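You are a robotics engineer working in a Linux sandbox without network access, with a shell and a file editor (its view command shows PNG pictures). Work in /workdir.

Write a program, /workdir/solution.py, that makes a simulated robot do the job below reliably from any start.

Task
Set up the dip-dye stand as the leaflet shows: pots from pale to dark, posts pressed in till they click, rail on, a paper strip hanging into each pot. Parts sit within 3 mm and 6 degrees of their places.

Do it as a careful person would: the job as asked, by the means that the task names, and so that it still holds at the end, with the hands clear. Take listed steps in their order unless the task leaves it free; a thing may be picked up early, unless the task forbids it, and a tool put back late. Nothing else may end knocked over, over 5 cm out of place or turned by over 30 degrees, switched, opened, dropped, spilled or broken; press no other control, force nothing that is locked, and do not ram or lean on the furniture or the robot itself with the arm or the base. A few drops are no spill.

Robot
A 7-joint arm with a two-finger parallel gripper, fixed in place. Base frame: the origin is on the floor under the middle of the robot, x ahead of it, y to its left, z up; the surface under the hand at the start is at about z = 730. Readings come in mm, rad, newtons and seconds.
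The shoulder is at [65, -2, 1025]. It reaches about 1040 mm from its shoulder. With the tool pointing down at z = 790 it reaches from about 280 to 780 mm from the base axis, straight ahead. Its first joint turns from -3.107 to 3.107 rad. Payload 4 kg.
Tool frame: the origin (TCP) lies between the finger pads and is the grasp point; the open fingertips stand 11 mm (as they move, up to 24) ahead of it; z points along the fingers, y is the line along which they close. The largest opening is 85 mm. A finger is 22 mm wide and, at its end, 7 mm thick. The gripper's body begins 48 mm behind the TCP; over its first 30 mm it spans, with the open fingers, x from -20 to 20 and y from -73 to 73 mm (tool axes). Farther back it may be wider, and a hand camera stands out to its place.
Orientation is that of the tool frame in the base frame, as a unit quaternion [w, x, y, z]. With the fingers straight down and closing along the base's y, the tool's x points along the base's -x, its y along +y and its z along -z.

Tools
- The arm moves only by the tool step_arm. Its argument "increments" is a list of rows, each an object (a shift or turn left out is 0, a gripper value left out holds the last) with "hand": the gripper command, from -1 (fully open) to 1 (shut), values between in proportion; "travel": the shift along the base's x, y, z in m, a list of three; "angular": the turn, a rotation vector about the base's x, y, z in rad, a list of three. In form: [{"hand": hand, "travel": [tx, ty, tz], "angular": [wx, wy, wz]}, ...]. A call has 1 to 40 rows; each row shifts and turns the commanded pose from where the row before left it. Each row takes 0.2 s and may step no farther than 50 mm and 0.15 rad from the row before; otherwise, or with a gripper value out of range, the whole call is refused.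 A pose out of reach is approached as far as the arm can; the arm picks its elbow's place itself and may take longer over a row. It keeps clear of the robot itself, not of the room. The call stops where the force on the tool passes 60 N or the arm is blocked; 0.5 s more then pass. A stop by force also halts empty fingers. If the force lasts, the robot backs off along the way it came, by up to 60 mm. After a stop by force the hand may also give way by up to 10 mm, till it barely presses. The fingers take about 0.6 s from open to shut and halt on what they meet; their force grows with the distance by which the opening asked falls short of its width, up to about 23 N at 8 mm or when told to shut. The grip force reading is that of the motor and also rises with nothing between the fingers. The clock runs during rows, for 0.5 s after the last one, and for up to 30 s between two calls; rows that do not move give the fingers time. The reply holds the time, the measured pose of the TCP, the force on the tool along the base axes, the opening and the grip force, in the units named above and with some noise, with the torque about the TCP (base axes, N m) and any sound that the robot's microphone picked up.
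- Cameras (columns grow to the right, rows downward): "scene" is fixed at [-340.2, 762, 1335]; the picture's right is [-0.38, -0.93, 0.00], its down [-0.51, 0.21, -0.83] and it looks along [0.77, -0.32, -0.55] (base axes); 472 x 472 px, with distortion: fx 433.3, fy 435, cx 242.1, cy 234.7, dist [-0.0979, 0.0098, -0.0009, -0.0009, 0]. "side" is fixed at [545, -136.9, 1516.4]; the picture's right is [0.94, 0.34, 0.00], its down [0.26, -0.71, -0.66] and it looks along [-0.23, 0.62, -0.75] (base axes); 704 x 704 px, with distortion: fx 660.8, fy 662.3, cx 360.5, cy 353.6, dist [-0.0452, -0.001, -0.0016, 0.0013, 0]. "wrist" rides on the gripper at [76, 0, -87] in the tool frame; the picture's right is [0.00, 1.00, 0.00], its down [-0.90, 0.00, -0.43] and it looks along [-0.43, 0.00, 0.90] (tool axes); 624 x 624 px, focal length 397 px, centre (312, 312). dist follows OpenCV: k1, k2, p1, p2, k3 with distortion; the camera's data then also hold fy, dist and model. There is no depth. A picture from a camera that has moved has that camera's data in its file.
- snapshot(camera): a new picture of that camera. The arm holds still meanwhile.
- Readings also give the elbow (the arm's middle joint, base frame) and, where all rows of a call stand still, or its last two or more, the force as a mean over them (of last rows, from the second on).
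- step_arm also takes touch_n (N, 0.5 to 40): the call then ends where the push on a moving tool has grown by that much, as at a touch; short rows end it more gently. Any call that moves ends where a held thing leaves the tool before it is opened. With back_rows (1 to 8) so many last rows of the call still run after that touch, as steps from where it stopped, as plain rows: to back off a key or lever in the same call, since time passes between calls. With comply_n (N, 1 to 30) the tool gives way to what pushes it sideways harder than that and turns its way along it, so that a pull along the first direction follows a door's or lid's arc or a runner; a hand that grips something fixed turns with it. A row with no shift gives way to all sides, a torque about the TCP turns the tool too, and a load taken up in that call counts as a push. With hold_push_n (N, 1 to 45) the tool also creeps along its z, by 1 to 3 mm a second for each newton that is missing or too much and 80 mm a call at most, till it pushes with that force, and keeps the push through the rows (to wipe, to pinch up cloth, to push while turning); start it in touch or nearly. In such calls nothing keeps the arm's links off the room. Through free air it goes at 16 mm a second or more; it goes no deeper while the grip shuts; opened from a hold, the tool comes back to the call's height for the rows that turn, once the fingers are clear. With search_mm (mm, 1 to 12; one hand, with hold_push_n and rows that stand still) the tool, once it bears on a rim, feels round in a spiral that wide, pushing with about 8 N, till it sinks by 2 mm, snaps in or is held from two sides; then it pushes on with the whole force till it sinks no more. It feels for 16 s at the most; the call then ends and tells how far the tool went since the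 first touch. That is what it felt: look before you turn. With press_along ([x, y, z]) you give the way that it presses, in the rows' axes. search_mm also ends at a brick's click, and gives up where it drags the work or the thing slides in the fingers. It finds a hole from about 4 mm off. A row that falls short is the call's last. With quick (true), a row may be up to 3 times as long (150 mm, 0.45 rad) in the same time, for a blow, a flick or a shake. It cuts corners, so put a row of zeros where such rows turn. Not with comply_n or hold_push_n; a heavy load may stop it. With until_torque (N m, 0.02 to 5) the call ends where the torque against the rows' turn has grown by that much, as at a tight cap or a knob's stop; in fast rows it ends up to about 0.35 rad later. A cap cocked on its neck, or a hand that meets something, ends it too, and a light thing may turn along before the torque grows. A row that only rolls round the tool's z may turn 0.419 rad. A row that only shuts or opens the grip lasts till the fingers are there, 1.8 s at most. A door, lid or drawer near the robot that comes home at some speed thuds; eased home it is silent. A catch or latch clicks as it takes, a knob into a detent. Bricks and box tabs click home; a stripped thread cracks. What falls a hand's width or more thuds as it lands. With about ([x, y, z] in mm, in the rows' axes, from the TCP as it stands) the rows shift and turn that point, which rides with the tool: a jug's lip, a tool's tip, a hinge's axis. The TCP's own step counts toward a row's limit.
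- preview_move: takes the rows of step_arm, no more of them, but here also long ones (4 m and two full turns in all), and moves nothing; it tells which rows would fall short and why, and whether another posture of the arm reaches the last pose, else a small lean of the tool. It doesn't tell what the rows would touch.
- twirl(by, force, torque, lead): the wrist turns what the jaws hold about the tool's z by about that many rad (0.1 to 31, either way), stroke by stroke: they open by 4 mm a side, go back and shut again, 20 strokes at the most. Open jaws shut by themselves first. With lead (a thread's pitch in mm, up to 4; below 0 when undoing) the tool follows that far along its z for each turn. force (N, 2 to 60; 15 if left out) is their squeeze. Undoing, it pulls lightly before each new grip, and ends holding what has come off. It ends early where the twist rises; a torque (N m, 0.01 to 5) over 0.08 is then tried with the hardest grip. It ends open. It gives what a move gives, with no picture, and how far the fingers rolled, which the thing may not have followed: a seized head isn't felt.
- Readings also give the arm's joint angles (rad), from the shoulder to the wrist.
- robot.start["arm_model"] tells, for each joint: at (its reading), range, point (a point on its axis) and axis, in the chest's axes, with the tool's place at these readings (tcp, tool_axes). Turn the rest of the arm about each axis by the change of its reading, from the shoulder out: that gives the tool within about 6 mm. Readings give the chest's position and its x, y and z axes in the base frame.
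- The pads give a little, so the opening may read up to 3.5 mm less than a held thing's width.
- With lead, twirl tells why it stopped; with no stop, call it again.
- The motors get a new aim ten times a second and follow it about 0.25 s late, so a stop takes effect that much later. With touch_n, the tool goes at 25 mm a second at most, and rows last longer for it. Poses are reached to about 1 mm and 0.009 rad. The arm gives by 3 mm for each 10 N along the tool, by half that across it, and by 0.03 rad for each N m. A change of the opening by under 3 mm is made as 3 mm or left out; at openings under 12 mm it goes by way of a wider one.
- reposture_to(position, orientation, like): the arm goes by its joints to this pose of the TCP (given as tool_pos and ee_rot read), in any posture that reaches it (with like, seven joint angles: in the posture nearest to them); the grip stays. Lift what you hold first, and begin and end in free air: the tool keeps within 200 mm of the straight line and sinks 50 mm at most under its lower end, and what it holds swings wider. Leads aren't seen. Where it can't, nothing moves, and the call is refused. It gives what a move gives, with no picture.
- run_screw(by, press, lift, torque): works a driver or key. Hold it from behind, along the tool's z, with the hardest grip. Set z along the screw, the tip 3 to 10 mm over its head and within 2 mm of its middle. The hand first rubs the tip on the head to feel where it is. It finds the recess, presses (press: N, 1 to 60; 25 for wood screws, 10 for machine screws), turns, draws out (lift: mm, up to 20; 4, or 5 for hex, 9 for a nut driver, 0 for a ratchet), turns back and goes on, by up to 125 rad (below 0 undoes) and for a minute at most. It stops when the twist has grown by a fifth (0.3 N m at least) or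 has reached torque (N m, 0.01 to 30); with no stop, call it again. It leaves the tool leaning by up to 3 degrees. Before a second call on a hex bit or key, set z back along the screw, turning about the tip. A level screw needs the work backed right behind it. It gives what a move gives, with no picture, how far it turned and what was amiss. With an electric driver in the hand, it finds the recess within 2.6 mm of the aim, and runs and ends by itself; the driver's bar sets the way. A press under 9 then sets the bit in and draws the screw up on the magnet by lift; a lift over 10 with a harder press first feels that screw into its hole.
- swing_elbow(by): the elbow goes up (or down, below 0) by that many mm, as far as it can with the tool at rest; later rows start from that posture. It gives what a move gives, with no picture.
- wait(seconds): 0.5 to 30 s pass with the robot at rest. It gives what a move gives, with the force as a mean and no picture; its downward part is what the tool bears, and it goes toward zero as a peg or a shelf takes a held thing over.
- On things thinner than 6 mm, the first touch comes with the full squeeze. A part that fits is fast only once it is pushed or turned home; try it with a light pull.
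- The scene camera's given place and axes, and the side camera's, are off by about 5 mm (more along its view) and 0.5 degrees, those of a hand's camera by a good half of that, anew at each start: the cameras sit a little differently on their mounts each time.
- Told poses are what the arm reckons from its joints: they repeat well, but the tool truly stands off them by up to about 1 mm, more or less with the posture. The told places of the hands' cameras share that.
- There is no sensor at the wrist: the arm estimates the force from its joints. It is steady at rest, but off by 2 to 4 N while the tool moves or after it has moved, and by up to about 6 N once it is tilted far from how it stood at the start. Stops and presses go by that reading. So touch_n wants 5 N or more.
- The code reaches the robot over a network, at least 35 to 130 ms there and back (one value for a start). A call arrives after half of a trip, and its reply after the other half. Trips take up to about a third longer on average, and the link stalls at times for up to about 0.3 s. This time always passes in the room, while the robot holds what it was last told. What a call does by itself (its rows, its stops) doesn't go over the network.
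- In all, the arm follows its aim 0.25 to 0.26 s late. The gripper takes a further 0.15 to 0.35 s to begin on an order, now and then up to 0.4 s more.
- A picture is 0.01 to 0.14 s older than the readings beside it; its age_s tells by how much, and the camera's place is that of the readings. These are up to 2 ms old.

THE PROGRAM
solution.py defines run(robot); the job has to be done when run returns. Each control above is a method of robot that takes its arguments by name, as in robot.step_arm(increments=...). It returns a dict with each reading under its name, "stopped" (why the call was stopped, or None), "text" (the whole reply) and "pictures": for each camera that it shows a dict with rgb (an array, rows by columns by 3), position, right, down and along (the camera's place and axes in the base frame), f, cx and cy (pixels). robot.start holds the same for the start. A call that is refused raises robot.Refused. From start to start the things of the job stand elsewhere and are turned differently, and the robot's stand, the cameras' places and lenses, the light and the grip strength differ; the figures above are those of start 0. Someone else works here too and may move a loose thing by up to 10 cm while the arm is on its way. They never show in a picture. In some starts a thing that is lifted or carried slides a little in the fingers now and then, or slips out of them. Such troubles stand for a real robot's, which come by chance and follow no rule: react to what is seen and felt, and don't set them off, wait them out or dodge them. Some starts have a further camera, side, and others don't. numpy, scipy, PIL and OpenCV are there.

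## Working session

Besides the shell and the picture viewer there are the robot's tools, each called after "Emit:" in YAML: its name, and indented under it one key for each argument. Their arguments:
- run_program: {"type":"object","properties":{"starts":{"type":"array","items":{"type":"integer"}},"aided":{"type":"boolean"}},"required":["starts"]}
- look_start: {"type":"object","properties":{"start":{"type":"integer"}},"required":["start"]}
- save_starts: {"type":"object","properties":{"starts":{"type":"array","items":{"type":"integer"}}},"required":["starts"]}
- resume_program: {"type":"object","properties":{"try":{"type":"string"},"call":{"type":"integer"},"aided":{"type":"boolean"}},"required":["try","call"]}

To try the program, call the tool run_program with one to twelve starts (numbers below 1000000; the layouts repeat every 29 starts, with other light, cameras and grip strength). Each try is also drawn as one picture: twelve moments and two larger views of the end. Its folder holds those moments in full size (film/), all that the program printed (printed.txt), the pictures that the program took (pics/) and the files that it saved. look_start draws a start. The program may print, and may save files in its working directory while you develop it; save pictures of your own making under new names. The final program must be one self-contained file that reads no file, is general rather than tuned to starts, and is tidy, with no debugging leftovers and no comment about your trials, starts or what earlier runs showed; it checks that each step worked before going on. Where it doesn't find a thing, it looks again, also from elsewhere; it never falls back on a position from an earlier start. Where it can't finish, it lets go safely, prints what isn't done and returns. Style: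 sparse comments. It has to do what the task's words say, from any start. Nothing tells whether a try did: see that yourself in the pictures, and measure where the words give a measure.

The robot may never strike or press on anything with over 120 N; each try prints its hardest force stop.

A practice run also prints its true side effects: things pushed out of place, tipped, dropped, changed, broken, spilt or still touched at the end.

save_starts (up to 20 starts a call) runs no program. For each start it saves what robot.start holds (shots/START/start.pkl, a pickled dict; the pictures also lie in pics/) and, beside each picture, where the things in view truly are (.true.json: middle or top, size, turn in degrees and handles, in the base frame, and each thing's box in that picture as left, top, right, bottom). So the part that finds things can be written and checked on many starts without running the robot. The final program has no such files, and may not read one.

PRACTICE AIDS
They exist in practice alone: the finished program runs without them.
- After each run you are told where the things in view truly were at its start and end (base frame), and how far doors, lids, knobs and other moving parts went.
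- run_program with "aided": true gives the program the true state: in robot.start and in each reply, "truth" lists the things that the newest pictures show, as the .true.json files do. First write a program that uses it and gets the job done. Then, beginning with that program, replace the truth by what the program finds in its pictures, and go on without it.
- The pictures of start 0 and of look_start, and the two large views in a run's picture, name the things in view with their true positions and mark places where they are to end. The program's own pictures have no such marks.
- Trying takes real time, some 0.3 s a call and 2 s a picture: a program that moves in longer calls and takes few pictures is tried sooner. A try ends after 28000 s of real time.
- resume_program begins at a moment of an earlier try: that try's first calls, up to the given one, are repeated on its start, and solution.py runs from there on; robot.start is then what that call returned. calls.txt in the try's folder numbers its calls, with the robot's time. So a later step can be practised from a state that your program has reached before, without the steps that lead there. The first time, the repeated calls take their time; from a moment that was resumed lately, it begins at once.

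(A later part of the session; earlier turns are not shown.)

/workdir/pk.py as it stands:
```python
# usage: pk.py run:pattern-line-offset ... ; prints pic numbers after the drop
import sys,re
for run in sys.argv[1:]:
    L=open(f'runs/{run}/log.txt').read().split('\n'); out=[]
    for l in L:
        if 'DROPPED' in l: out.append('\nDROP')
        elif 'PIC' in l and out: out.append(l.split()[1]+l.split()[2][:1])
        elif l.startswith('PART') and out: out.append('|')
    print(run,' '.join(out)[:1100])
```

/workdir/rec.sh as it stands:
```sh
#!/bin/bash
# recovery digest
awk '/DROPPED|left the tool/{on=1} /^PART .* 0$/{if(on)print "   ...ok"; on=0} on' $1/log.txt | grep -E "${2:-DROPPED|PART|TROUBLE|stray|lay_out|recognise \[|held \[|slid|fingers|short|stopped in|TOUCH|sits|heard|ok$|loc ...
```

Emit:
run_program:
  starts: [75,76,77,78,79,80,81,82,83,84,85,86]
  aided: true

```text
start 75: the program ran to its end; ended at 555 s after 320 calls; force stops 0; side effects: none; picture: runs/025_start75/film.png
truly, at the start (base frame, mm): dip stand base middle [406.0, 416.0, 743.0], turned -38.0 degrees; cream dye pot middle [267.0, 669.0, 762.0], turned -39.0 degrees; yellow dye pot middle [109.0, 618.0, 762.0], turned -39.0 degrees; orange dye pot middle [178.0, 561.0, 762.0], turned -39.0 degrees; red dye pot middle [197.0, 726.0, 762.0], turned -39.0 degrees; brown dye pot middle [188.0, 643.0, 762.0], turned -39.0 degrees; slotted rail middle [487.0, 492.0, 736.0], turned -43.0 degrees; paper strip middle [609.0, 135.0, 796.0], turned -45.0 degrees; paper strip middle [639.0, 165.0, 796.0], turned -45.0 degrees; paper strip middle [668.0, 194.0, 796.0], turned -45.0 degrees; paper strip middle [698.0, 224.0, 796.0], turned -45.0 degrees; paper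 strip middle [728.0, 254.0, 796.0], turned -45.0 degrees; rail post middle [578.0, 235.0, 799.0], turned -45.0 degrees; rail post middle [627.0, 285.0, 799.0], turned -45.0 degrees
truly, at the end (base frame, mm): dip stand base middle [406.0, 416.0, 743.0], turned -38.0 degrees; cream dye pot middle [318.0, 485.0, 774.0], turned 30.0 degrees; yellow dye pot middle [361.0, 451.0, 774.0], turned 10.0 degrees; orange dye pot middle [406.0, 417.0, 774.0], turned 25.0 degrees; red dye pot middle [451.0, 382.0, 774.0], turned 24.0 degrees; brown dye pot middle [494.0, 348.0, 774.0], turned 29.0 degrees; slotted rail middle [406.0, 417.0, 847.0], turned -38.0 degrees; paper strip middle [317.0, 486.0, 819.0], turned -38.0 degrees; paper strip middle [361.0, 451.0, 819.0], turned -38.0 degrees; paper strip middle [406.0, 417.0, 819.0], turned -38.0 degrees; paper strip middle [450.0, 383.0, 819.0], turned -38.0 degrees; paper strip middle [494.0, 349.0, 819.0], turned -37.0 degrees; rail post middle [278.0, 515.0, 802.0], turned -28.0 degrees; rail post middle [535.0, 318.0, 802.0], turned -27.0 degrees; dip stand leaflet middle [628.0, 635.0, 863.0], turned -42.0 degrees; strip holder middle [636.0, 227.0, 780.0], turned -45.0 degrees
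TROUBLE the post at the dark end dropped
TROUBLE strip 2 dropped
The stand is set up.

start 76: the program ran to its end; ended at 494 s after 288 calls; force stops 0; side effects: none; picture: runs/025_start76/film.png
truly, at the start (base frame, mm): dip stand base middle [371.0, 434.0, 743.0], turned -34.0 degrees; cream dye pot middle [233.0, 721.0, 762.0], turned -39.0 degrees; yellow dye pot middle [75.0, 668.0, 762.0], turned -39.0 degrees; orange dye pot middle [146.0, 612.0, 762.0], turned -39.0 degrees; red dye pot middle [163.0, 778.0, 762.0], turned -39.0 degrees; brown dye pot middle [154.0, 695.0, 762.0], turned -39.0 degrees; slotted rail middle [448.0, 551.0, 736.0], turned -37.0 degrees; paper strip middle [584.0, 163.0, 796.0], turned -47.0 degrees; paper strip middle [615.0, 192.0, 796.0], turned -47.0 degrees; paper strip middle [645.0, 220.0, 796.0], turned -47.0 degrees; paper strip middle [676.0, 249.0, 796.0], turned -47.0 degrees; paper strip middle [707.0, 278.0, 796.0], turned -47.0 degrees; rail post middle [556.0, 264.0, 799.0], turned -47.0 degrees; rail post middle [607.0, 312.0, 799.0], turned -47.0 degrees; strip holder middle [614.0, 253.0, 780.0], turned -47.0 degrees
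truly, at the end (base frame, mm): dip stand base middle [371.0, 434.0, 743.0], turned -34.0 degrees; cream dye pot middle [279.0, 497.0, 774.0], turned 31.0 degrees; yellow dye pot middle [325.0, 465.0, 774.0], turned 18.0 degrees; orange dye pot middle [371.0, 434.0, 774.0], turned 24.0 degrees; red dye pot middle [417.0, 401.0, 774.0], turned 24.0 degrees; brown dye pot middle [463.0, 370.0, 774.0], turned 25.0 degrees; slotted rail middle [370.0, 434.0, 847.0], turned -35.0 degrees; paper strip middle [278.0, 498.0, 819.0], turned -35.0 degrees; paper strip middle [324.0, 466.0, 819.0], turned -35.0 degrees; paper strip middle [371.0, 435.0, 819.0], turned -35.0 degrees; paper strip middle [416.0, 402.0, 819.0], turned -34.0 degrees; paper strip middle [461.0, 370.0, 819.0], turned -34.0 degrees; rail post middle [238.0, 525.0, 802.0], turned -20.0 degrees; rail post middle [505.0, 342.0, 802.0], turned -31.0 degrees; dip stand leaflet middle [569.0, 703.0, 863.0], turned -39.0 degrees; strip holder middle [614.0, 254.0, 780.0], turned -47.0 degrees
TROUBLE the post at the dark end dropped
TROUBLE strip 5 dropped
The stand is set up.

start 77: the program ran to its end; ended at 581 s after 321 calls; force stops 0; side effects: none; picture: runs/025_start77/film.png
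truly, at the start (base frame, mm): dip stand base middle [300.0, 382.0, 743.0], turned -47.0 degrees; cream dye pot middle [156.0, 656.0, 762.0], turned -37.0 degrees; yellow dye pot middle [0.0, 598.0, 762.0], turned -37.0 degrees; orange dye pot middle [73.0, 544.0, 762.0], turned -37.0 degrees; red dye pot middle [84.0, 710.0, 762.0], turned -37.0 degrees; brown dye pot middle [78.0, 627.0, 762.0], turned -37.0 degrees; slotted rail middle [374.0, 459.0, 736.0], turned -40.0 degrees; paper strip middle [521.0, 86.0, 796.0], turned -39.0 degrees; paper strip middle [547.0, 119.0, 796.0], turned -39.0 degrees; paper strip middle [574.0, 151.0, 796.0], turned -39.0 degrees; paper strip middle [600.0, 184.0, 796.0], turned -39.0 degrees; paper strip middle [627.0, 216.0, 796.0], turned -39.0 degrees; rail post middle [480.0, 183.0, 799.0], turned -39.0 degrees; rail post middle [524.0, 237.0, 799.0], turned -39.0 degrees; strip holder middle [539.0, 180.0, 780.0], turned -39.0 degrees
truly, at the end (base frame, mm): dip stand base middle [300.0, 382.0, 743.0], turned -47.0 degrees; cream dye pot middle [223.0, 463.0, 774.0], turned 15.0 degrees; yellow dye pot middle [262.0, 423.0, 774.0], turned -2.0 degrees; orange dye pot middle [300.0, 382.0, 774.0], turned 7.0 degrees; red dye pot middle [338.0, 341.0, 774.0], turned 8.0 degrees; brown dye pot middle [376.0, 300.0, 774.0], turned 8.0 degrees; slotted rail middle [301.0, 382.0, 847.0], turned -47.0 degrees; paper strip middle [224.0, 464.0, 819.0], turned -47.0 degrees; paper strip middle [263.0, 423.0, 819.0], turned -47.0 degrees; paper strip middle [300.0, 382.0, 819.0], turned -46.0 degrees; paper strip middle [339.0, 343.0, 819.0], turned 133.0 degrees; paper strip middle [376.0, 299.0, 819.0], turned -47.0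 degrees; rail post middle [189.0, 501.0, 802.0], turned -1.0 degrees; rail post middle [410.0, 264.0, 802.0], turned -23.0 degrees; dip stand leaflet middle [535.0, 618.0, 863.0], turned -64.0 degrees; strip holder middle [539.0, 180.0, 780.0], turned -39.0 degrees
TROUBLE the post at the pale end dropped
TROUBLE the rail the arm was stopped on its way
TROUBLE strip 4 dropped
The stand is set up.

start 78: the program ran to its end; ended at 541 s after 302 calls; force stops 0; side effects: none; picture: runs/025_start78/film.png
truly, at the start (base frame, mm): dip stand base middle [241.0, 502.0, 743.0], turned -43.0 degrees; cream dye pot middle [127.0, 750.0, 762.0], turned -47.0 degrees; yellow dye pot middle [-36.0, 720.0, 762.0], turned -47.0 degrees; orange dye pot middle [25.0, 654.0, 762.0], turned -47.0 degrees; red dye pot middle [66.0, 816.0, 762.0], turned -47.0 degrees; brown dye pot middle [45.0, 735.0, 762.0], turned -47.0 degrees; slotted rail middle [351.0, 569.0, 736.0], turned -34.0 degrees; paper strip middle [465.0, 204.0, 796.0], turned -46.0 degrees; paper strip middle [496.0, 233.0, 796.0], turned -46.0 degrees; paper strip middle [526.0, 262.0, 796.0], turned -46.0 degrees; paper strip middle [557.0, 291.0, 796.0], turned -46.0 degrees; paper strip middle [587.0, 320.0, 796.0], turned -46.0 degrees; rail post middle [437.0, 305.0, 799.0], turned -46.0 degrees; rail post middle [487.0, 353.0, 799.0], turned -46.0 degrees; strip holder middle [495.0, 294.0, 780.0], turned -46.0 degrees
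truly, at the end (base frame, mm): dip stand base middle [241.0, 502.0, 743.0], turned -43.0 degrees; cream dye pot middle [160.0, 580.0, 774.0], turned 4.0 degrees; yellow dye pot middle [200.0, 542.0, 774.0], turned -8.0 degrees; orange dye pot middle [240.0, 503.0, 774.0], turned 22.0 degrees; red dye pot middle [281.0, 465.0, 774.0], turned 0.0 degrees; brown dye pot middle [321.0, 426.0, 774.0], turned -1.0 degrees; slotted rail middle [240.0, 503.0, 847.0], turned -43.0 degrees; paper strip middle [159.0, 579.0, 819.0], turned -44.0 degrees; paper strip middle [199.0, 541.0, 819.0], turned -43.0 degrees; paper strip middle [241.0, 504.0, 819.0], turned -43.0 degrees; paper strip middle [281.0, 466.0, 819.0], turned -44.0 degrees; paper strip middle [321.0, 426.0, 819.0], turned -43.0 degrees; rail post middle [123.0, 614.0, 802.0], turned -38.0 degrees; rail post middle [358.0, 391.0, 802.0], turned -32.0 degrees; dip stand leaflet middle [493.0, 694.0, 863.0], turned -51.0 degrees; dye tray middle [45.0, 735.0, 736.0], turned -47.0 degrees
TROUBLE the orange pot it is not where it was
TROUBLE the post at the dark end dropped
TROUBLE strip 1 dropped
The stand is set up.

start 79: the program ran to its end; ended at 452 s after 194 calls; force stops 0; side effects: none; picture: runs/025_start79/film.png
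truly, at the start (base frame, mm): dip stand base middle [410.0, 413.0, 743.0], turned -37.0 degrees; cream dye pot middle [276.0, 679.0, 762.0], turned -40.0 degrees; yellow dye pot middle [117.0, 628.0, 762.0], turned -40.0 degrees; orange dye pot middle [187.0, 571.0, 762.0], turned -40.0 degrees; red dye pot middle [207.0, 736.0, 762.0], turned -40.0 degrees; brown dye pot middle [197.0, 653.0, 762.0], turned -40.0 degrees; slotted rail middle [477.0, 499.0, 736.0], turned -47.0 degrees; paper strip middle [609.0, 135.0, 796.0], turned -45.0 degrees; paper strip middle [639.0, 165.0, 796.0], turned -45.0 degrees; paper strip middle [668.0, 194.0, 796.0], turned -45.0 degrees; paper strip middle [698.0, 224.0, 796.0], turned -45.0 degrees; paper strip middle [728.0, 254.0, 796.0], turned -45.0 degrees; rail post middle [578.0, 235.0, 799.0], turned -45.0 degrees; rail post middle [627.0, 285.0, 799.0], turned -45.0 degrees; dye tray middle [197.0, 653.0, 736.0], turned -40.0 degrees
truly, at the end (base frame, mm): dip stand base middle [410.0, 413.0, 743.0], turned -37.0 degrees; cream dye pot middle [321.0, 481.0, 774.0], turned 31.0 degrees; yellow dye pot middle [366.0, 447.0, 774.0], turned 19.0 degrees; orange dye pot middle [410.0, 413.0, 774.0], turned 26.0 degrees; red dye pot middle [454.0, 379.0, 774.0], turned 25.0 degrees; brown dye pot middle [498.0, 345.0, 774.0], turned 25.0 degrees; slotted rail middle [477.0, 499.0, 736.0], turned -47.0 degrees; paper strip middle [609.0, 135.0, 796.0], turned -45.0 degrees; paper strip middle [638.0, 165.0, 796.0], turned -45.0 degrees; paper strip middle [668.0, 194.0, 796.0], turned -45.0 degrees; paper strip middle [698.0, 224.0, 796.0], turned -45.0 degrees; paper strip middle [728.0, 254.0, 796.0], turned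 -45.0 degrees; rail post middle [281.0, 512.0, 802.0], turned -17.0 degrees; rail post middle [614.0, 284.0, 800.0], turned -60.0 degrees; strip holder middle [636.0, 226.0, 780.0], turned -45.0 degrees
TROUBLE the post at the dark end dropped
Stopped: it was not found
Not done: the post at the dark end, the rail, strip 1, strip 2, strip 3, strip 4, strip 5

start 80: the program ran to its end; ended at 536 s after 309 calls; force stops 0; side effects: none; picture: runs/025_start80/film.png
truly, at the start (base frame, mm): dip stand base middle [260.0, 451.0, 743.0], turned -36.0 degrees; cream dye pot middle [135.0, 713.0, 762.0], turned -43.0 degrees; yellow dye pot middle [-26.0, 670.0, 762.0], turned -43.0 degrees; orange dye pot middle [40.0, 610.0, 762.0], turned -43.0 degrees; red dye pot middle [68.0, 774.0, 762.0], turned -43.0 degrees; brown dye pot middle [54.0, 692.0, 762.0], turned -43.0 degrees; slotted rail middle [346.0, 516.0, 736.0], turned -45.0 degrees; paper strip middle [468.0, 124.0, 796.0], turned -45.0 degrees; paper strip middle [497.0, 153.0, 796.0], turned -45.0 degrees; paper strip middle [527.0, 183.0, 796.0], turned -45.0 degrees; paper strip middle [557.0, 213.0, 796.0], turned -45.0 degrees; paper strip middle [587.0, 242.0, 796.0], turned -45.0 degrees; rail post middle [437.0, 224.0, 799.0], turned -45.0 degrees; rail post middle [486.0, 274.0, 799.0], turned -45.0 degrees; strip holder middle [495.0, 215.0, 780.0], turned -45.0 degrees; dip stand leaflet middle [470.0, 626.0, 863.0], turned -49.0 degrees
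truly, at the end (base frame, mm): dip stand base middle [260.0, 451.0, 743.0], turned -36.0 degrees; cream dye pot middle [169.0, 517.0, 774.0], turned 27.0 degrees; yellow dye pot middle [215.0, 484.0, 774.0], turned 4.0 degrees; orange dye pot middle [260.0, 451.0, 774.0], turned 9.0 degrees; red dye pot middle [305.0, 418.0, 774.0], turned 11.0 degrees; brown dye pot middle [350.0, 386.0, 774.0], turned 10.0 degrees; slotted rail middle [260.0, 452.0, 847.0], turned -36.0 degrees; paper strip middle [169.0, 518.0, 819.0], turned -36.0 degrees; paper strip middle [216.0, 486.0, 819.0], turned -37.0 degrees; paper strip middle [259.0, 453.0, 819.0], turned -36.0 degrees; paper strip middle [305.0, 419.0, 819.0], turned -37.0 degrees; paper strip middle [349.0, 384.0, 819.0], turned -36.0 degrees; rail post middle [129.0, 547.0, 802.0], turned -23.0 degrees; rail post middle [391.0, 355.0, 802.0], turned -48.0 degrees; dip stand leaflet middle [470.0, 626.0, 863.0], turned -49.0 degrees; strip holder middle [494.0, 217.0, 780.0], turned -45.0 degrees
TROUBLE the post at the dark end dropped
TROUBLE strip 3 dropped
The stand is set up.

start 81: the program ran to its end; ended at 489 s after 287 calls; force stops 0; side effects: none; picture: runs/025_start81/film.png
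truly, at the start (base frame, mm): dip stand base middle [292.0, 524.0, 743.0], turned -54.0 degrees; cream dye pot middle [167.0, 782.0, 762.0], turned -53.0 degrees; yellow dye pot middle [1.0, 770.0, 762.0], turned -53.0 degrees; orange dye pot middle [55.0, 698.0, 762.0], turned -53.0 degrees; red dye pot middle [113.0, 854.0, 762.0], turned -53.0 degrees; brown dye pot middle [84.0, 776.0, 762.0], turned -53.0 degrees; slotted rail middle [402.0, 603.0, 736.0], turned -37.0 degrees; paper strip middle [499.0, 235.0, 796.0], turned -43.0 degrees; paper strip middle [528.0, 266.0, 796.0], turned -43.0 degrees; paper strip middle [557.0, 296.0, 796.0], turned -43.0 degrees; paper strip middle [586.0, 327.0, 796.0], turned -43.0 degrees; paper strip middle [614.0, 357.0, 796.0], turned -43.0 degrees; rail post middle [465.0, 335.0, 799.0], turned -43.0 degrees; rail post middle [513.0, 385.0, 799.0], turned -43.0 degrees
truly, at the end (base frame, mm): dip stand base middle [292.0, 524.0, 743.0], turned -54.0 degrees; cream dye pot middle [227.0, 616.0, 774.0], turned -9.0 degrees; yellow dye pot middle [260.0, 570.0, 774.0], turned -21.0 degrees; orange dye pot middle [292.0, 524.0, 774.0], turned -12.0 degrees; red dye pot middle [325.0, 479.0, 774.0], turned -13.0 degrees; brown dye pot middle [357.0, 434.0, 774.0], turned -12.0 degrees; slotted rail middle [293.0, 525.0, 847.0], turned -54.0 degrees; paper strip middle [227.0, 616.0, 819.0], turned -55.0 degrees; paper strip middle [259.0, 570.0, 819.0], turned -54.0 degrees; paper strip middle [292.0, 525.0, 819.0], turned -54.0 degrees; paper strip middle [325.0, 479.0, 819.0], turned -54.0 degrees; paper strip middle [358.0, 434.0, 819.0], turned -54.0 degrees; rail post middle [197.0, 656.0, 802.0], turned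 -47.0 degrees; rail post middle [387.0, 393.0, 802.0], turned -33.0 degrees; dip stand leaflet middle [509.0, 757.0, 863.0], turned -43.0 degrees; strip holder middle [524.0, 327.0, 780.0], turned -43.0 degrees
TROUBLE the post at the dark end dropped
TROUBLE strip 5 dropped
The stand is set up.

start 82: the program ran to its end; ended at 1039 s after 368 calls; force stops 0; side effects: none; picture: runs/025_start82/film.png
truly, at the start (base frame, mm): dip stand base middle [444.0, 396.0, 743.0], turned -50.0 degrees; cream dye pot middle [302.0, 659.0, 762.0], turned -47.0 degrees; yellow dye pot middle [139.0, 628.0, 762.0], turned -47.0 degrees; orange dye pot middle [200.0, 563.0, 762.0], turned -47.0 degrees; red dye pot middle [240.0, 725.0, 762.0], turned -47.0 degrees; brown dye pot middle [220.0, 644.0, 762.0], turned -47.0 degrees; slotted rail middle [515.0, 493.0, 736.0], turned -46.0 degrees; paper strip middle [628.0, 98.0, 796.0], turned -49.0 degrees; paper strip middle [659.0, 125.0, 796.0], turned -49.0 degrees; paper strip middle [691.0, 153.0, 796.0], turned -49.0 degrees; paper strip middle [723.0, 180.0, 796.0], turned -49.0 degrees; paper strip middle [754.0, 208.0, 796.0], turned -49.0 degrees; rail post middle [603.0, 200.0, 799.0], turned -49.0 degrees; rail post middle [656.0, 246.0, 799.0], turned -49.0 degrees; dye tray middle [220.0, 644.0, 736.0], turned -47.0 degrees
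truly, at the end (base frame, mm): dip stand base middle [444.0, 396.0, 743.0], turned -50.0 degrees; cream dye pot middle [372.0, 481.0, 774.0], turned 13.0 degrees; yellow dye pot middle [408.0, 439.0, 774.0], turned 0.0 degrees; orange dye pot middle [445.0, 396.0, 774.0], turned 7.0 degrees; red dye pot middle [480.0, 353.0, 774.0], turned 7.0 degrees; brown dye pot middle [517.0, 310.0, 774.0], turned 2.0 degrees; slotted rail middle [444.0, 397.0, 847.0], turned -50.0 degrees; paper strip middle [373.0, 483.0, 819.0], turned -50.0 degrees; paper strip middle [408.0, 440.0, 819.0], turned -51.0 degrees; paper strip middle [639.0, 211.0, 766.0], turned 131.0 degrees; paper strip middle [444.0, 397.0, 819.0], turned -51.0 degrees; paper strip middle [480.0, 354.0, 819.0], turned -50.0 degrees; rail post middle [340.0, 520.0, 802.0], turned -29.0 degrees; rail post middle [548.0, 272.0, 802.0], turned -43.0 degrees; strip holder middle [662.0, 187.0, 780.0], turned -49.0 degrees
TROUBLE the post at the dark end dropped
TROUBLE strip 3 dropped
TROUBLE strip 3 the hand cannot get at it
TROUBLE strip 3 the hand cannot get at it
TROUBLE strip 5 it is not where it was
Stopped: it was not found
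Not done: strip 5

start 83: the program ran to its end; ended at 858 s after 366 calls; force stops 0; side effects: none; picture: runs/025_start83/film.png
truly, at the start (base frame, mm): dip stand base middle [429.0, 442.0, 743.0], turned -43.0 degrees; cream dye pot middle [308.0, 725.0, 762.0], turned -45.0 degrees; yellow dye pot middle [145.0, 689.0, 762.0], turned -45.0 degrees; orange dye pot middle [209.0, 626.0, 762.0], turned -45.0 degrees; red dye pot middle [244.0, 788.0, 762.0], turned -45.0 degrees; brown dye pot middle [226.0, 707.0, 762.0], turned -45.0 degrees; slotted rail middle [526.0, 530.0, 736.0], turned -48.0 degrees; paper strip middle [630.0, 175.0, 796.0], turned -51.0 degrees; paper strip middle [663.0, 201.0, 796.0], turned -51.0 degrees; paper strip middle [695.0, 227.0, 796.0], turned -51.0 degrees; paper strip middle [728.0, 254.0, 796.0], turned -51.0 degrees; paper strip middle [761.0, 280.0, 796.0], turned -51.0 degrees; rail post middle [610.0, 278.0, 799.0], turned -51.0 degrees; rail post middle [664.0, 322.0, 799.0], turned -51.0 degrees; dye tray middle [226.0, 707.0, 736.0], turned -45.0 degrees
truly, at the end (base frame, mm): dip stand base middle [429.0, 442.0, 743.0], turned -43.0 degrees; cream dye pot middle [348.0, 518.0, 774.0], turned 21.0 degrees; yellow dye pot middle [388.0, 480.0, 774.0], turned -41.0 degrees; orange dye pot middle [430.0, 442.0, 774.0], turned 15.0 degrees; red dye pot middle [470.0, 403.0, 774.0], turned 15.0 degrees; brown dye pot middle [511.0, 365.0, 774.0], turned 15.0 degrees; slotted rail middle [429.0, 441.0, 847.0], turned -43.0 degrees; paper strip middle [347.0, 517.0, 819.0], turned -43.0 degrees; paper strip middle [454.0, 473.0, 776.0], turned -37.0 degrees; paper strip middle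 [388.0, 479.0, 819.0], turned -43.0 degrees; paper strip middle [428.0, 441.0, 819.0], turned -43.0 degrees; paper strip middle [469.0, 402.0, 819.0], turned -43.0 degrees; rail post middle [311.0, 552.0, 802.0], turned -31.0 degrees; rail post middle [548.0, 331.0, 802.0], turned -32.0 degrees; strip holder middle [667.0, 263.0, 780.0], turned -51.0 degrees
TROUBLE the yellow pot it is not where it was
TROUBLE the post at the dark end dropped
TROUBLE strip 2 dropped
Stopped: it was not found
Not done: strip 5

start 84: the program ran to its end; ended at 451 s after 203 calls; force stops 0; side effects: none; picture: runs/025_start84/film.png
truly, at the start (base frame, mm): dip stand base middle [433.0, 390.0, 743.0], turned -44.0 degrees; cream dye pot middle [302.0, 645.0, 762.0], turned -48.0 degrees; yellow dye pot middle [138.0, 619.0, 762.0], turned -48.0 degrees; orange dye pot middle [198.0, 552.0, 762.0], turned -48.0 degrees; red dye pot middle [242.0, 712.0, 762.0], turned -48.0 degrees; brown dye pot middle [220.0, 632.0, 762.0], turned -48.0 degrees; slotted rail middle [531.0, 456.0, 736.0], turned -41.0 degrees; paper strip middle [636.0, 101.0, 796.0], turned -47.0 degrees; paper strip middle [666.0, 129.0, 796.0], turned -47.0 degrees; paper strip middle [697.0, 158.0, 796.0], turned -47.0 degrees; paper strip middle [728.0, 187.0, 796.0], turned -47.0 degrees; paper strip middle [758.0, 215.0, 796.0], turned -47.0 degrees; rail post middle [608.0, 202.0, 799.0], turned -47.0 degrees; rail post middle [659.0, 250.0, 799.0], turned -47.0 degrees; strip holder middle [666.0, 191.0, 780.0], turned -47.0 degrees; dip stand leaflet middle [680.0, 615.0, 863.0], turned -57.0 degrees
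truly, at the end (base frame, mm): dip stand base middle [433.0, 390.0, 743.0], turned -44.0 degrees; cream dye pot middle [353.0, 468.0, 774.0], turned 3.0 degrees; yellow dye pot middle [392.0, 428.0, 774.0], turned 4.0 degrees; orange dye pot middle [433.0, 389.0, 774.0], turned 11.0 degrees; red dye pot middle [473.0, 351.0, 774.0], turned 11.0 degrees; brown dye pot middle [514.0, 311.0, 774.0], turned 12.0 degrees; slotted rail middle [531.0, 456.0, 736.0], turned -41.0 degrees; paper strip middle [636.0, 100.0, 796.0], turned -47.0 degrees; paper strip middle [666.0, 129.0, 796.0], turned -47.0 degrees; paper strip middle [697.0, 158.0, 796.0], turned -47.0 degrees; paper strip middle [728.0, 186.0, 796.0], turned -47.0 degrees; paper strip middle [758.0, 214.0, 796.0], turned -47.0 degrees; rail post middle [317.0, 503.0, 802.0], turned -22.0 degrees; rail post middle [712.0, 234.0, 756.0], turned 149.0 degrees; strip holder middle [666.0, 190.0, 780.0], turned -47.0 degrees
TROUBLE the cream pot it is not where it was
TROUBLE the post at the dark end dropped
Stopped: it was not found
Not done: the post at the dark end, the rail, strip 1, strip 2, strip 3, strip 4, strip 5

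start 85: the program ran to its end; ended at 472 s after 202 calls; force stops 0; side effects: dip post0 on the floor; picture: runs/025_start85/film.png
truly, at the start (base frame, mm): dip stand base middle [372.0, 354.0, 743.0], turned -25.0 degrees; cream dye pot middle [261.0, 618.0, 762.0], turned -45.0 degrees; yellow dye pot middle [98.0, 583.0, 762.0], turned -45.0 degrees; orange dye pot middle [162.0, 519.0, 762.0], turned -45.0 degrees; red dye pot middle [197.0, 682.0, 762.0], turned -45.0 degrees; brown dye pot middle [180.0, 601.0, 762.0], turned -45.0 degrees; slotted rail middle [492.0, 432.0, 736.0], turned -46.0 degrees; paper strip middle [602.0, 59.0, 796.0], turned -52.0 degrees; paper strip middle [635.0, 85.0, 796.0], turned -52.0 degrees; paper strip middle [668.0, 111.0, 796.0], turned -52.0 degrees; paper strip middle [701.0, 137.0, 796.0], turned -52.0 degrees; paper strip middle [734.0, 163.0, 796.0], turned -52.0 degrees; rail post middle [583.0, 162.0, 799.0], turned -52.0 degrees; rail post middle [638.0, 205.0, 799.0], turned -52.0 degrees; dye tray middle [180.0, 601.0, 736.0], turned -45.0 degrees
truly, at the end (base frame, mm): dip stand base middle [372.0, 354.0, 743.0], turned -25.0 degrees; cream dye pot middle [271.0, 402.0, 774.0], turned 98.0 degrees; yellow dye pot middle [321.0, 378.0, 774.0], turned 23.0 degrees; orange dye pot middle [372.0, 353.0, 774.0], turned 27.0 degrees; red dye pot middle [423.0, 329.0, 774.0], turned 43.0 degrees; brown dye pot middle [473.0, 305.0, 774.0], turned 30.0 degrees; slotted rail middle [492.0, 432.0, 736.0], turned -46.0 degrees; paper strip middle [602.0, 58.0, 796.0], turned -52.0 degrees; paper strip middle [635.0, 84.0, 796.0], turned -52.0 degrees; paper strip middle [668.0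, 110.0, 796.0], turned -52.0 degrees; paper strip middle [701.0, 136.0, 796.0], turned -52.0 degrees; paper strip middle [734.0, 163.0, 796.0], turned -52.0 degrees; rail post middle [130.0, 250.0, 28.0], turned 161.0 degrees; rail post middle [226.0, 423.0, 802.0], turned -7.0 degrees; strip holder middle [640.0, 146.0, 780.0], turned -52.0 degrees; dip stand leaflet middle [629.0, 582.0, 863.0], turned -45.0 degrees
TROUBLE the post at the pale end dropped
Stopped: it was not found
Not done: the post at the dark end, the rail, strip 1, strip 2, strip 3, strip 4, strip 5

start 86: the program ran to its end; ended at 455 s after 193 calls; force stops 0; side effects: none; picture: runs/025_start86/film.png
truly, at the start (base frame, mm): dip stand base middle [455.0, 429.0, 743.0], turned -44.0 degrees; cream dye pot middle [351.0, 689.0, 762.0], turned -48.0 degrees; yellow dye pot middle [186.0, 663.0, 762.0], turned -48.0 degrees; orange dye pot middle [246.0, 596.0, 762.0], turned -48.0 degrees; red dye pot middle [291.0, 756.0, 762.0], turned -48.0 degrees; brown dye pot middle [269.0, 676.0, 762.0], turned -48.0 degrees; slotted rail middle [544.0, 492.0, 736.0], turned -38.0 degrees; paper strip middle [667.0, 131.0, 796.0], turned -53.0 degrees; paper strip middle [701.0, 156.0, 796.0], turned -53.0 degrees; paper strip middle [734.0, 181.0, 796.0], turned -53.0 degrees; paper strip middle [768.0, 206.0, 796.0], turned -53.0 degrees; paper strip middle [801.0, 231.0, 796.0], turned -53.0 degrees; rail post middle [651.0, 235.0, 799.0], turned -53.0 degrees; rail post middle [707.0, 277.0, 799.0], turned -53.0 degrees; strip holder middle [707.0, 217.0, 780.0], turned -53.0 degrees
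truly, at the end (base frame, mm): dip stand base middle [455.0, 429.0, 743.0], turned -44.0 degrees; cream dye pot middle [374.0, 507.0, 774.0], turned 20.0 degrees; yellow dye pot middle [415.0, 468.0, 774.0], turned 8.0 degrees; orange dye pot middle [454.0, 429.0, 774.0], turned 15.0 degrees; red dye pot middle [495.0, 391.0, 774.0], turned 10.0 degrees; brown dye pot middle [535.0, 351.0, 774.0], turned 14.0 degrees; slotted rail middle [544.0, 492.0, 736.0], turned -38.0 degrees; paper strip middle [667.0, 131.0, 796.0], turned -53.0 degrees; paper strip middle [700.0, 156.0, 796.0], turned -53.0 degrees; paper strip middle [734.0, 181.0, 796.0], turned -53.0 degrees; paper strip middle [768.0, 206.0, 796.0], turned -53.0 degrees; paper strip middle [801.0, 231.0, 796.0], turned -53.0 degrees; rail post middle [106.0, 157.0, 55.0], turned 79.0 degrees; rail post middle [339.0, 542.0, 802.0], turned -31.0 degrees; strip holder middle [707.0, 217.0, 780.0], turned -53.0 degrees
TROUBLE the post at the pale end dropped
Stopped: it was not found
Not done: the post at the dark end, the rail, strip 1, strip 2, strip 3, strip 4, strip 5
```

```bash
cd /workdir && ./rec.sh runs/025_start79 | head -20; echo; ./rec.sh runs/025_start84 | head -20; echo; grep -n -B12 -A10 "TROUBLE the arm was stopped" runs/025_start77/log.txt | cut -c1-330; python pk.py runs/025_start79 runs/025_start84 runs/025_start82 runs/025_start83; cat sh.py
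```

```text
DROPPED the post at the dark end 2 9 [237. 20. 203.]
TROUBLE dropped
PART the post at the dark end 1
 fingers 34.0 w 34.4 0.0 F [-1.5, 0.3, -2.9] [612.2 287.6 959.5] 
 sits [538.6 312.4 842.1] yaw 52.89 tilt 0.20 seen 1.00 sup 0.24 [-2.48 -0.88 0.02] [-0. 0.2] TRUE rail [614.0, 284.0, 800.0] yaw -60.0 tilt 15
 locate 0.77 [637.3 226.6 729.8] yaw -44.61 tilt 0.01 seen 1.00 sup 0.82

DROPPED the post at the dark end 3 9 [223. 29. 202.]
TROUBLE dropped
PART the post at the dark end 1
 fingers 34.0 w 33.6 0.1 F [-0.1, 1.0, -0.3] [611.8 253.3 959.2] 
 sits [546.1 276.6 842.3] yaw 45.72 tilt 0.00 seen 1.00 sup 0.11 [-0.87 1.82 0.01] [-0. 0.] TRUE rail [712.0, 234.0, 756.0] yaw 149.0 tilt 103
 locate 0.69 [665.2 190. 729.8] yaw -46.93 tilt 0.02 seen 1.00 sup 0.86
 stray 135 1 [607.1 569.7 857.6] yaw 121.75 tilt 22.69 seen 0.33 sup 0.67 0.53 True TRUE rail [317.0, 503.0, 802.0] yaw -22.0 tilt 0

318-  PIC 48 look_at
319-   rails [(np.float64(0.71), '[374.5 460.1 742. ] yaw 140.48 tilt 0.00 seen 1.00 sup 1.00'), (np.float64(0.53), '[331.5 495.6 741.9] yaw 140.49 tilt 0.00 seen 1.00 sup 0.76'), (np.float64(0.5), '[417.8 424.4 741.9] yaw 140.47 tilt 0.00 seen 1.00 sup 0.74')]
320-  send 20 {} 45.0 to [374.5 460.1 816.5] err [0.  0.9 0.1] [-0.69 -0.24 -0.11] F [-2.2, -1.3, 1.0] w 44.8 q [ 0.8  0.9 -0.3  1.4  0.3  1.   1.2] t 265.1 
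321-  PIC 49 recognise
322-   recognise [374.  460.1 741.1] yaw 140.47 tilt 0.15 seen 0.82 sup 0.97 [-0.4  0.  -0.8] TRUE slotted [374.0, 459.0, 736.0] yaw -40.0 tilt 0
323-  send 12 {'touch_n': 8} None to [374.  460.1 755.6] err [ 0.8 -0.4 -0.8] [-0.11  0.04  0.02] F [-1.2, 0.1, 1.9] w 44.8 q [ 0.8  0.9 -0.3  1.4  0.3  0.8  1.2] t 268.7 
324-  PIC 50 recognise
325-   recognise [374.3 460.2 741.5] yaw 140.49 tilt 0.11 seen 0.49 sup 1.00 [0.2 0.1 0.4] TRUE slotted [374.0, 459.0, 736.0] yaw -40.0 tilt 0
326-  send 1 {'touch_n': 8} None to [374.3 460.2 756. ] err [ 0.7 -0.4 -0.7] [-0.04 -0.11 -0.01] F [-1.3, 0.6, 1.7] w 44.8 q [ 0.8  0.9 -0.3  1.4  0.3  0.8  1.2] t 269.7 
327-  fingers 0.0 w 28.0 39.0 F [-1.6, 0.7, 1.8] [375.2 459.9 755.4] 
328-  send 1 {} None to [374.3 460.2 771. ] err [ 0.7 -0.6 -0.9] [-0.11  0.04 -0.01] F [-1.4, -0.4, 0.7] w 28.0 q [ 0.8  0.9 -0.3  1.4  0.3  0.9  1.2] t 272.2 
329-  send 12 {} None to [301.2 382.  913.9] err [ 73.8  77.5 -58.5] [ 0.11 -0.05  7.38] F [0.1, 0.3, 0.1] w 0.0 q [ 0.8  0.8 -0.4  1.4  0.3  1.   1.3] t 273.6 stopped in row 5: the held thing left the tool; the commanded pose is now the measured one
330:TROUBLE the arm was stopped on its way
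331-PART the rail 1
332-  fingers 45.0 w 45.1 0.1 F [-0.3, 0.6, -0.1] [375.3 459.6 855.7] 
333-  send 3 {} None to [375.  459.5 915.4] err [-0.3  0.1  0.4] [0. 0. 0.] F [-1.5, -0.9, 0.8] w 45.1 q [ 0.8  0.7 -0.4  1.3  0.3  1.2  1.3] t 276.2 
334-  send 6 {} 85 to [ 312.8  369.6 1074.6] err [ 0.1 -0.   0.1] [-0.08 -0.23  0.05] F [-0.5, -0.3, 0.3] w 85.1 q [ 0.3  0.4 -0.6  1.4 -0.2  1.3  1.5] t 278.0 
335-  PIC 51 look_at
336-   base [300.2 383.  756.1] yaw -46.89 tilt 0.00 seen 0.57 sup 0.97 TRUE dip [300.0, 382.0, 743.0] yaw -47.0 tilt 0
337-   sits [299.6 382.9 854.4] yaw -46.64 tilt 0.13 seen 1.00 sup 0.31 [-0.32 -0.46  0.32] [0.25 0.13] TRUE slotted [375.0, 458.0, 736.0] yaw -39.0 tilt 0
338-  send 13 {} 85 to [447.3 388.2 970.3] err [-0.3  0.6 -0.3] [ 0.13  0.31 -0.13] F [-0.7, 1.3, 1.1] w 85.1 q [ 0.6  0.4 -0.1  1.7 -0.   0.7  0.2] t 281.4 
339-  PIC 52 look_at
340-  send 4 {} 85 to [308.8 362.9 970.7] err [-0.3 -0.3  0.5] [ 0.14  0.07 -0.2 ] F [-0.5, -0.4, 1.4] w 85.1 q [ 0.8  0.2 -0.1  1.9  0.1  0.8 -0.1] t 283.2 
import sys
from vt import *
L=eval(sys.argv[1]); cols=int(sys.argv[2]) if len(sys.argv)>2 else 3; sz=int(sys.argv[3]) if len(sys.argv)>3 else 480
sheet([raw(r,n).o['pictures']['wrist']['rgb'][:,:,::-1] for r,n in L],cols,'pics/v1.png',sz,[f'{r[4:]} {n}' for r,n in L])Traceback (most recent call last):
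  File "/workdir/pk.py", line 4, in <module>
    L=open(f'runs/{run}/log.txt').read().split('\n'); out=[]
      ~~~~^^^^^^^^^^^^^^^^^^^^^^^
FileNotFoundError: [Errno 2] No such file or directory: 'runs/runs/025_start79/log.txt'
```

```bash
cd /workdir && python pk.py 025_start79 025_start84 025_start82 025_start83; cat pk.py; cat vt.py | head -50
```

```text
025_start79 
DROP | 41l 42l 43l 44l 45l 46l 47l 48l 49l 50l 51l 52l 53l 54l 55l 56l 57l 58l 59l 60l 61l 62l 63l 64l 65l 66l 67l 68l 69l 70l 71l 72l
025_start84 
DROP | 42l 43l 44l 45l 46l 47l 48l 49l 50l 51l 52l 53l 54l 55l 56l 57l 58l 59l 60l 61l 62l 63l 64l 65l 66l 67l 68l 69l 70l 71l 72l 73l
025_start82 
DROP | 40l 41l 42l 43l 44r 45r 46d 47d 48i | 49l 50r 51r 52d 53d 54i | 55l 56r 57r 58d 59i | 60r 61r 62d 63i | 64r 65r 
DROP | 66l 67l 68l 69l | 70l 71l 72l 73l | 74l 75l 76l 77r 78r 79d 80i | 81r 82r 83d 84i | 85l 86l 87l 88l 89l 90l 91l 92l 93l 94l 95l 96l 97l 98l 99l 100l 101r | 102l 103l 104l 105l 106l 107l 108l 109l 110l 111l 112l 113l 114l 115l 116l 117l 118l 119l 120l 121l 122l 123l 124l 125l 126l 127l 128l 129l
025_start83 
DROP | 42l 43l 44l 45l 46r 47r 48d 49d 50i | 51l 52r 53r 54d 55d 56i | 57l 58r 59r 60d 61i | 62r 63r 
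DROP | 64l 65l 66l 67r 68r 69d 70i | 71r 72r 73d 74d 75d 76d 77d 78d 79d 80d 81d 82i | 83r 84r 85r 86d 87i | 88l 89l 90l 91l 92l 93l 94l 95l 96l 97l 98l 99l 100l 101l 102l 103l 104l 105l 106l 107l 108l 109l 110l 111l 112l 113l 114l 115l
# usage: pk.py run:pattern-line-offset ... ; prints pic numbers after the drop
import sys,re
for run in sys.argv[1:]:
    L=open(f'runs/{run}/log.txt').read().split('\n'); out=[]
    for l in L:
        if 'DROPPED' in l: out.append('\nDROP')
        elif 'PIC' in l and out: out.append(l.split()[1]+l.split()[2][:1])
        elif l.startswith('PART') and out: out.append('|')
    print(run,' '.join(out)[:1100])
import sys,glob,time,os
from dev import load,shot,sheet,json
for f in sorted(glob.glob('/workdir/src/[acde]_*.py')): exec(open(f).read())
def log(*a): print(*a)
np.set_printoptions(suppress=True,linewidth=200,precision=2)
def tool_of(o):
    if 'tool' in o: return Pose(*o['tool']),o['width']
    if 'ee_rot' in o:
        w,x,y,z=o['ee_rot']; return Pose(o['tool_pos'],Rotation.from_quat([x,y,z,w]).as_matrix()),o['width']
    d=o['pictures']['wrist']; a=np.arcsin(.43)
    cam=Picture(d).told
    return cam@Pose(CAMERA_AT,np.array([[0,-np.cos(a),-np.sin(a)],[1,0,0],[0,-np.sin(a),np.cos(a)]])).inverse(),85
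def wrist(o,mount=(0,)*6):
    T,w=tool_of(o); p=Picture(o['pictures']['wrist'],mount,[T(s) for s in finger_solids(w)]); p.tool=T; return p
def get(run,n,mount=(0,)*6):
    o=shot(glob.glob(f'/workdir/runs/{run}*/s{n:03d}_*.pkl')[0]); p=wrist(o,o.get('mount',mount) if not np.any(mount) else mount); p.o=o; return p
def truth(o,name): return [t for t in o['truth'] if name in t['name'] and 'yaw' in t]
def draw(pic,items,crop=None,k=1,reach=2):
    im=np.clip(pic.rgb[:,:,::-1]*(0.6+0.4*pic.clear[...,None]),0,255).astype(np.uint8)
    x0=y0=0
    if crop is not None:
        c=pic.project(crop[0]); x0,y0=[int(np.clip(v-crop[1]/2,0,im.shape[0]-crop[1])) for v in c]; im=im[y0:y0+crop[1],x0:x0+crop[1]]
    im=cv2.resize(im,None,fx=k,fy=k,interpolation=cv2.INTER_CUBIC)
    for shape,pose in items:
        e=shape(pose.inverse()(pic.camera.p)) if callable(shape) else shape
        P,m,_=pic.measure(e,pose,reach)
        for q,r in zip(pic.project(P) if len(P) else [],m):
            cv2.circle(im,tuple((((q-[x0,y0]+.5)*k-.5)*16).astype(int)),16,(0,255,0) if abs(r)<.9 else (0,0,255),-1,cv2.LINE_AA,4)
    return im
def fmt(P): return '%s yaw %.2f tilt %.2f seen %.2f sup %.2f'%(P.p.round(1),np.degrees(P.yaw),np.degrees(P.tilt),getattr(P,'seen',0),getattr(P,'support',0))
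def state(p):
    o=p.o; B=Pose(*o['base']) if o.get('base') else None; H=p.tool@Pose(*o['hold']) if o.get('hold') else None
    return B,H
def raw(run,n):
    o=shot(glob.glob(f'/workdir/runs/{run}*/s{n:03d}_*.pkl')[0]); p=Picture(o['pictures']['wrist'],o['mount']); p.tool=Pose(*o['tool']); p.o=o; return p
def crop(p,pt,sz,k):
    c=p.project(pt); x0,y0=[int(np.clip(v-sz/2,0,624-sz)) for v in c]
    return cv2.resize(p.o['pictures']['wrist']['rgb'][y0:y0+sz,x0:x0+sz,::-1],None,fx=k,fy=k,interpolation=cv2.INTER_CUBIC)
```

```bash
cd /workdir && python sh.py "[('025_start79',42),('025_start79',43),('025_start84',43),('025_start84',44),('025_start82',67),('025_start83',65)]"
```

```text
(no output)
```

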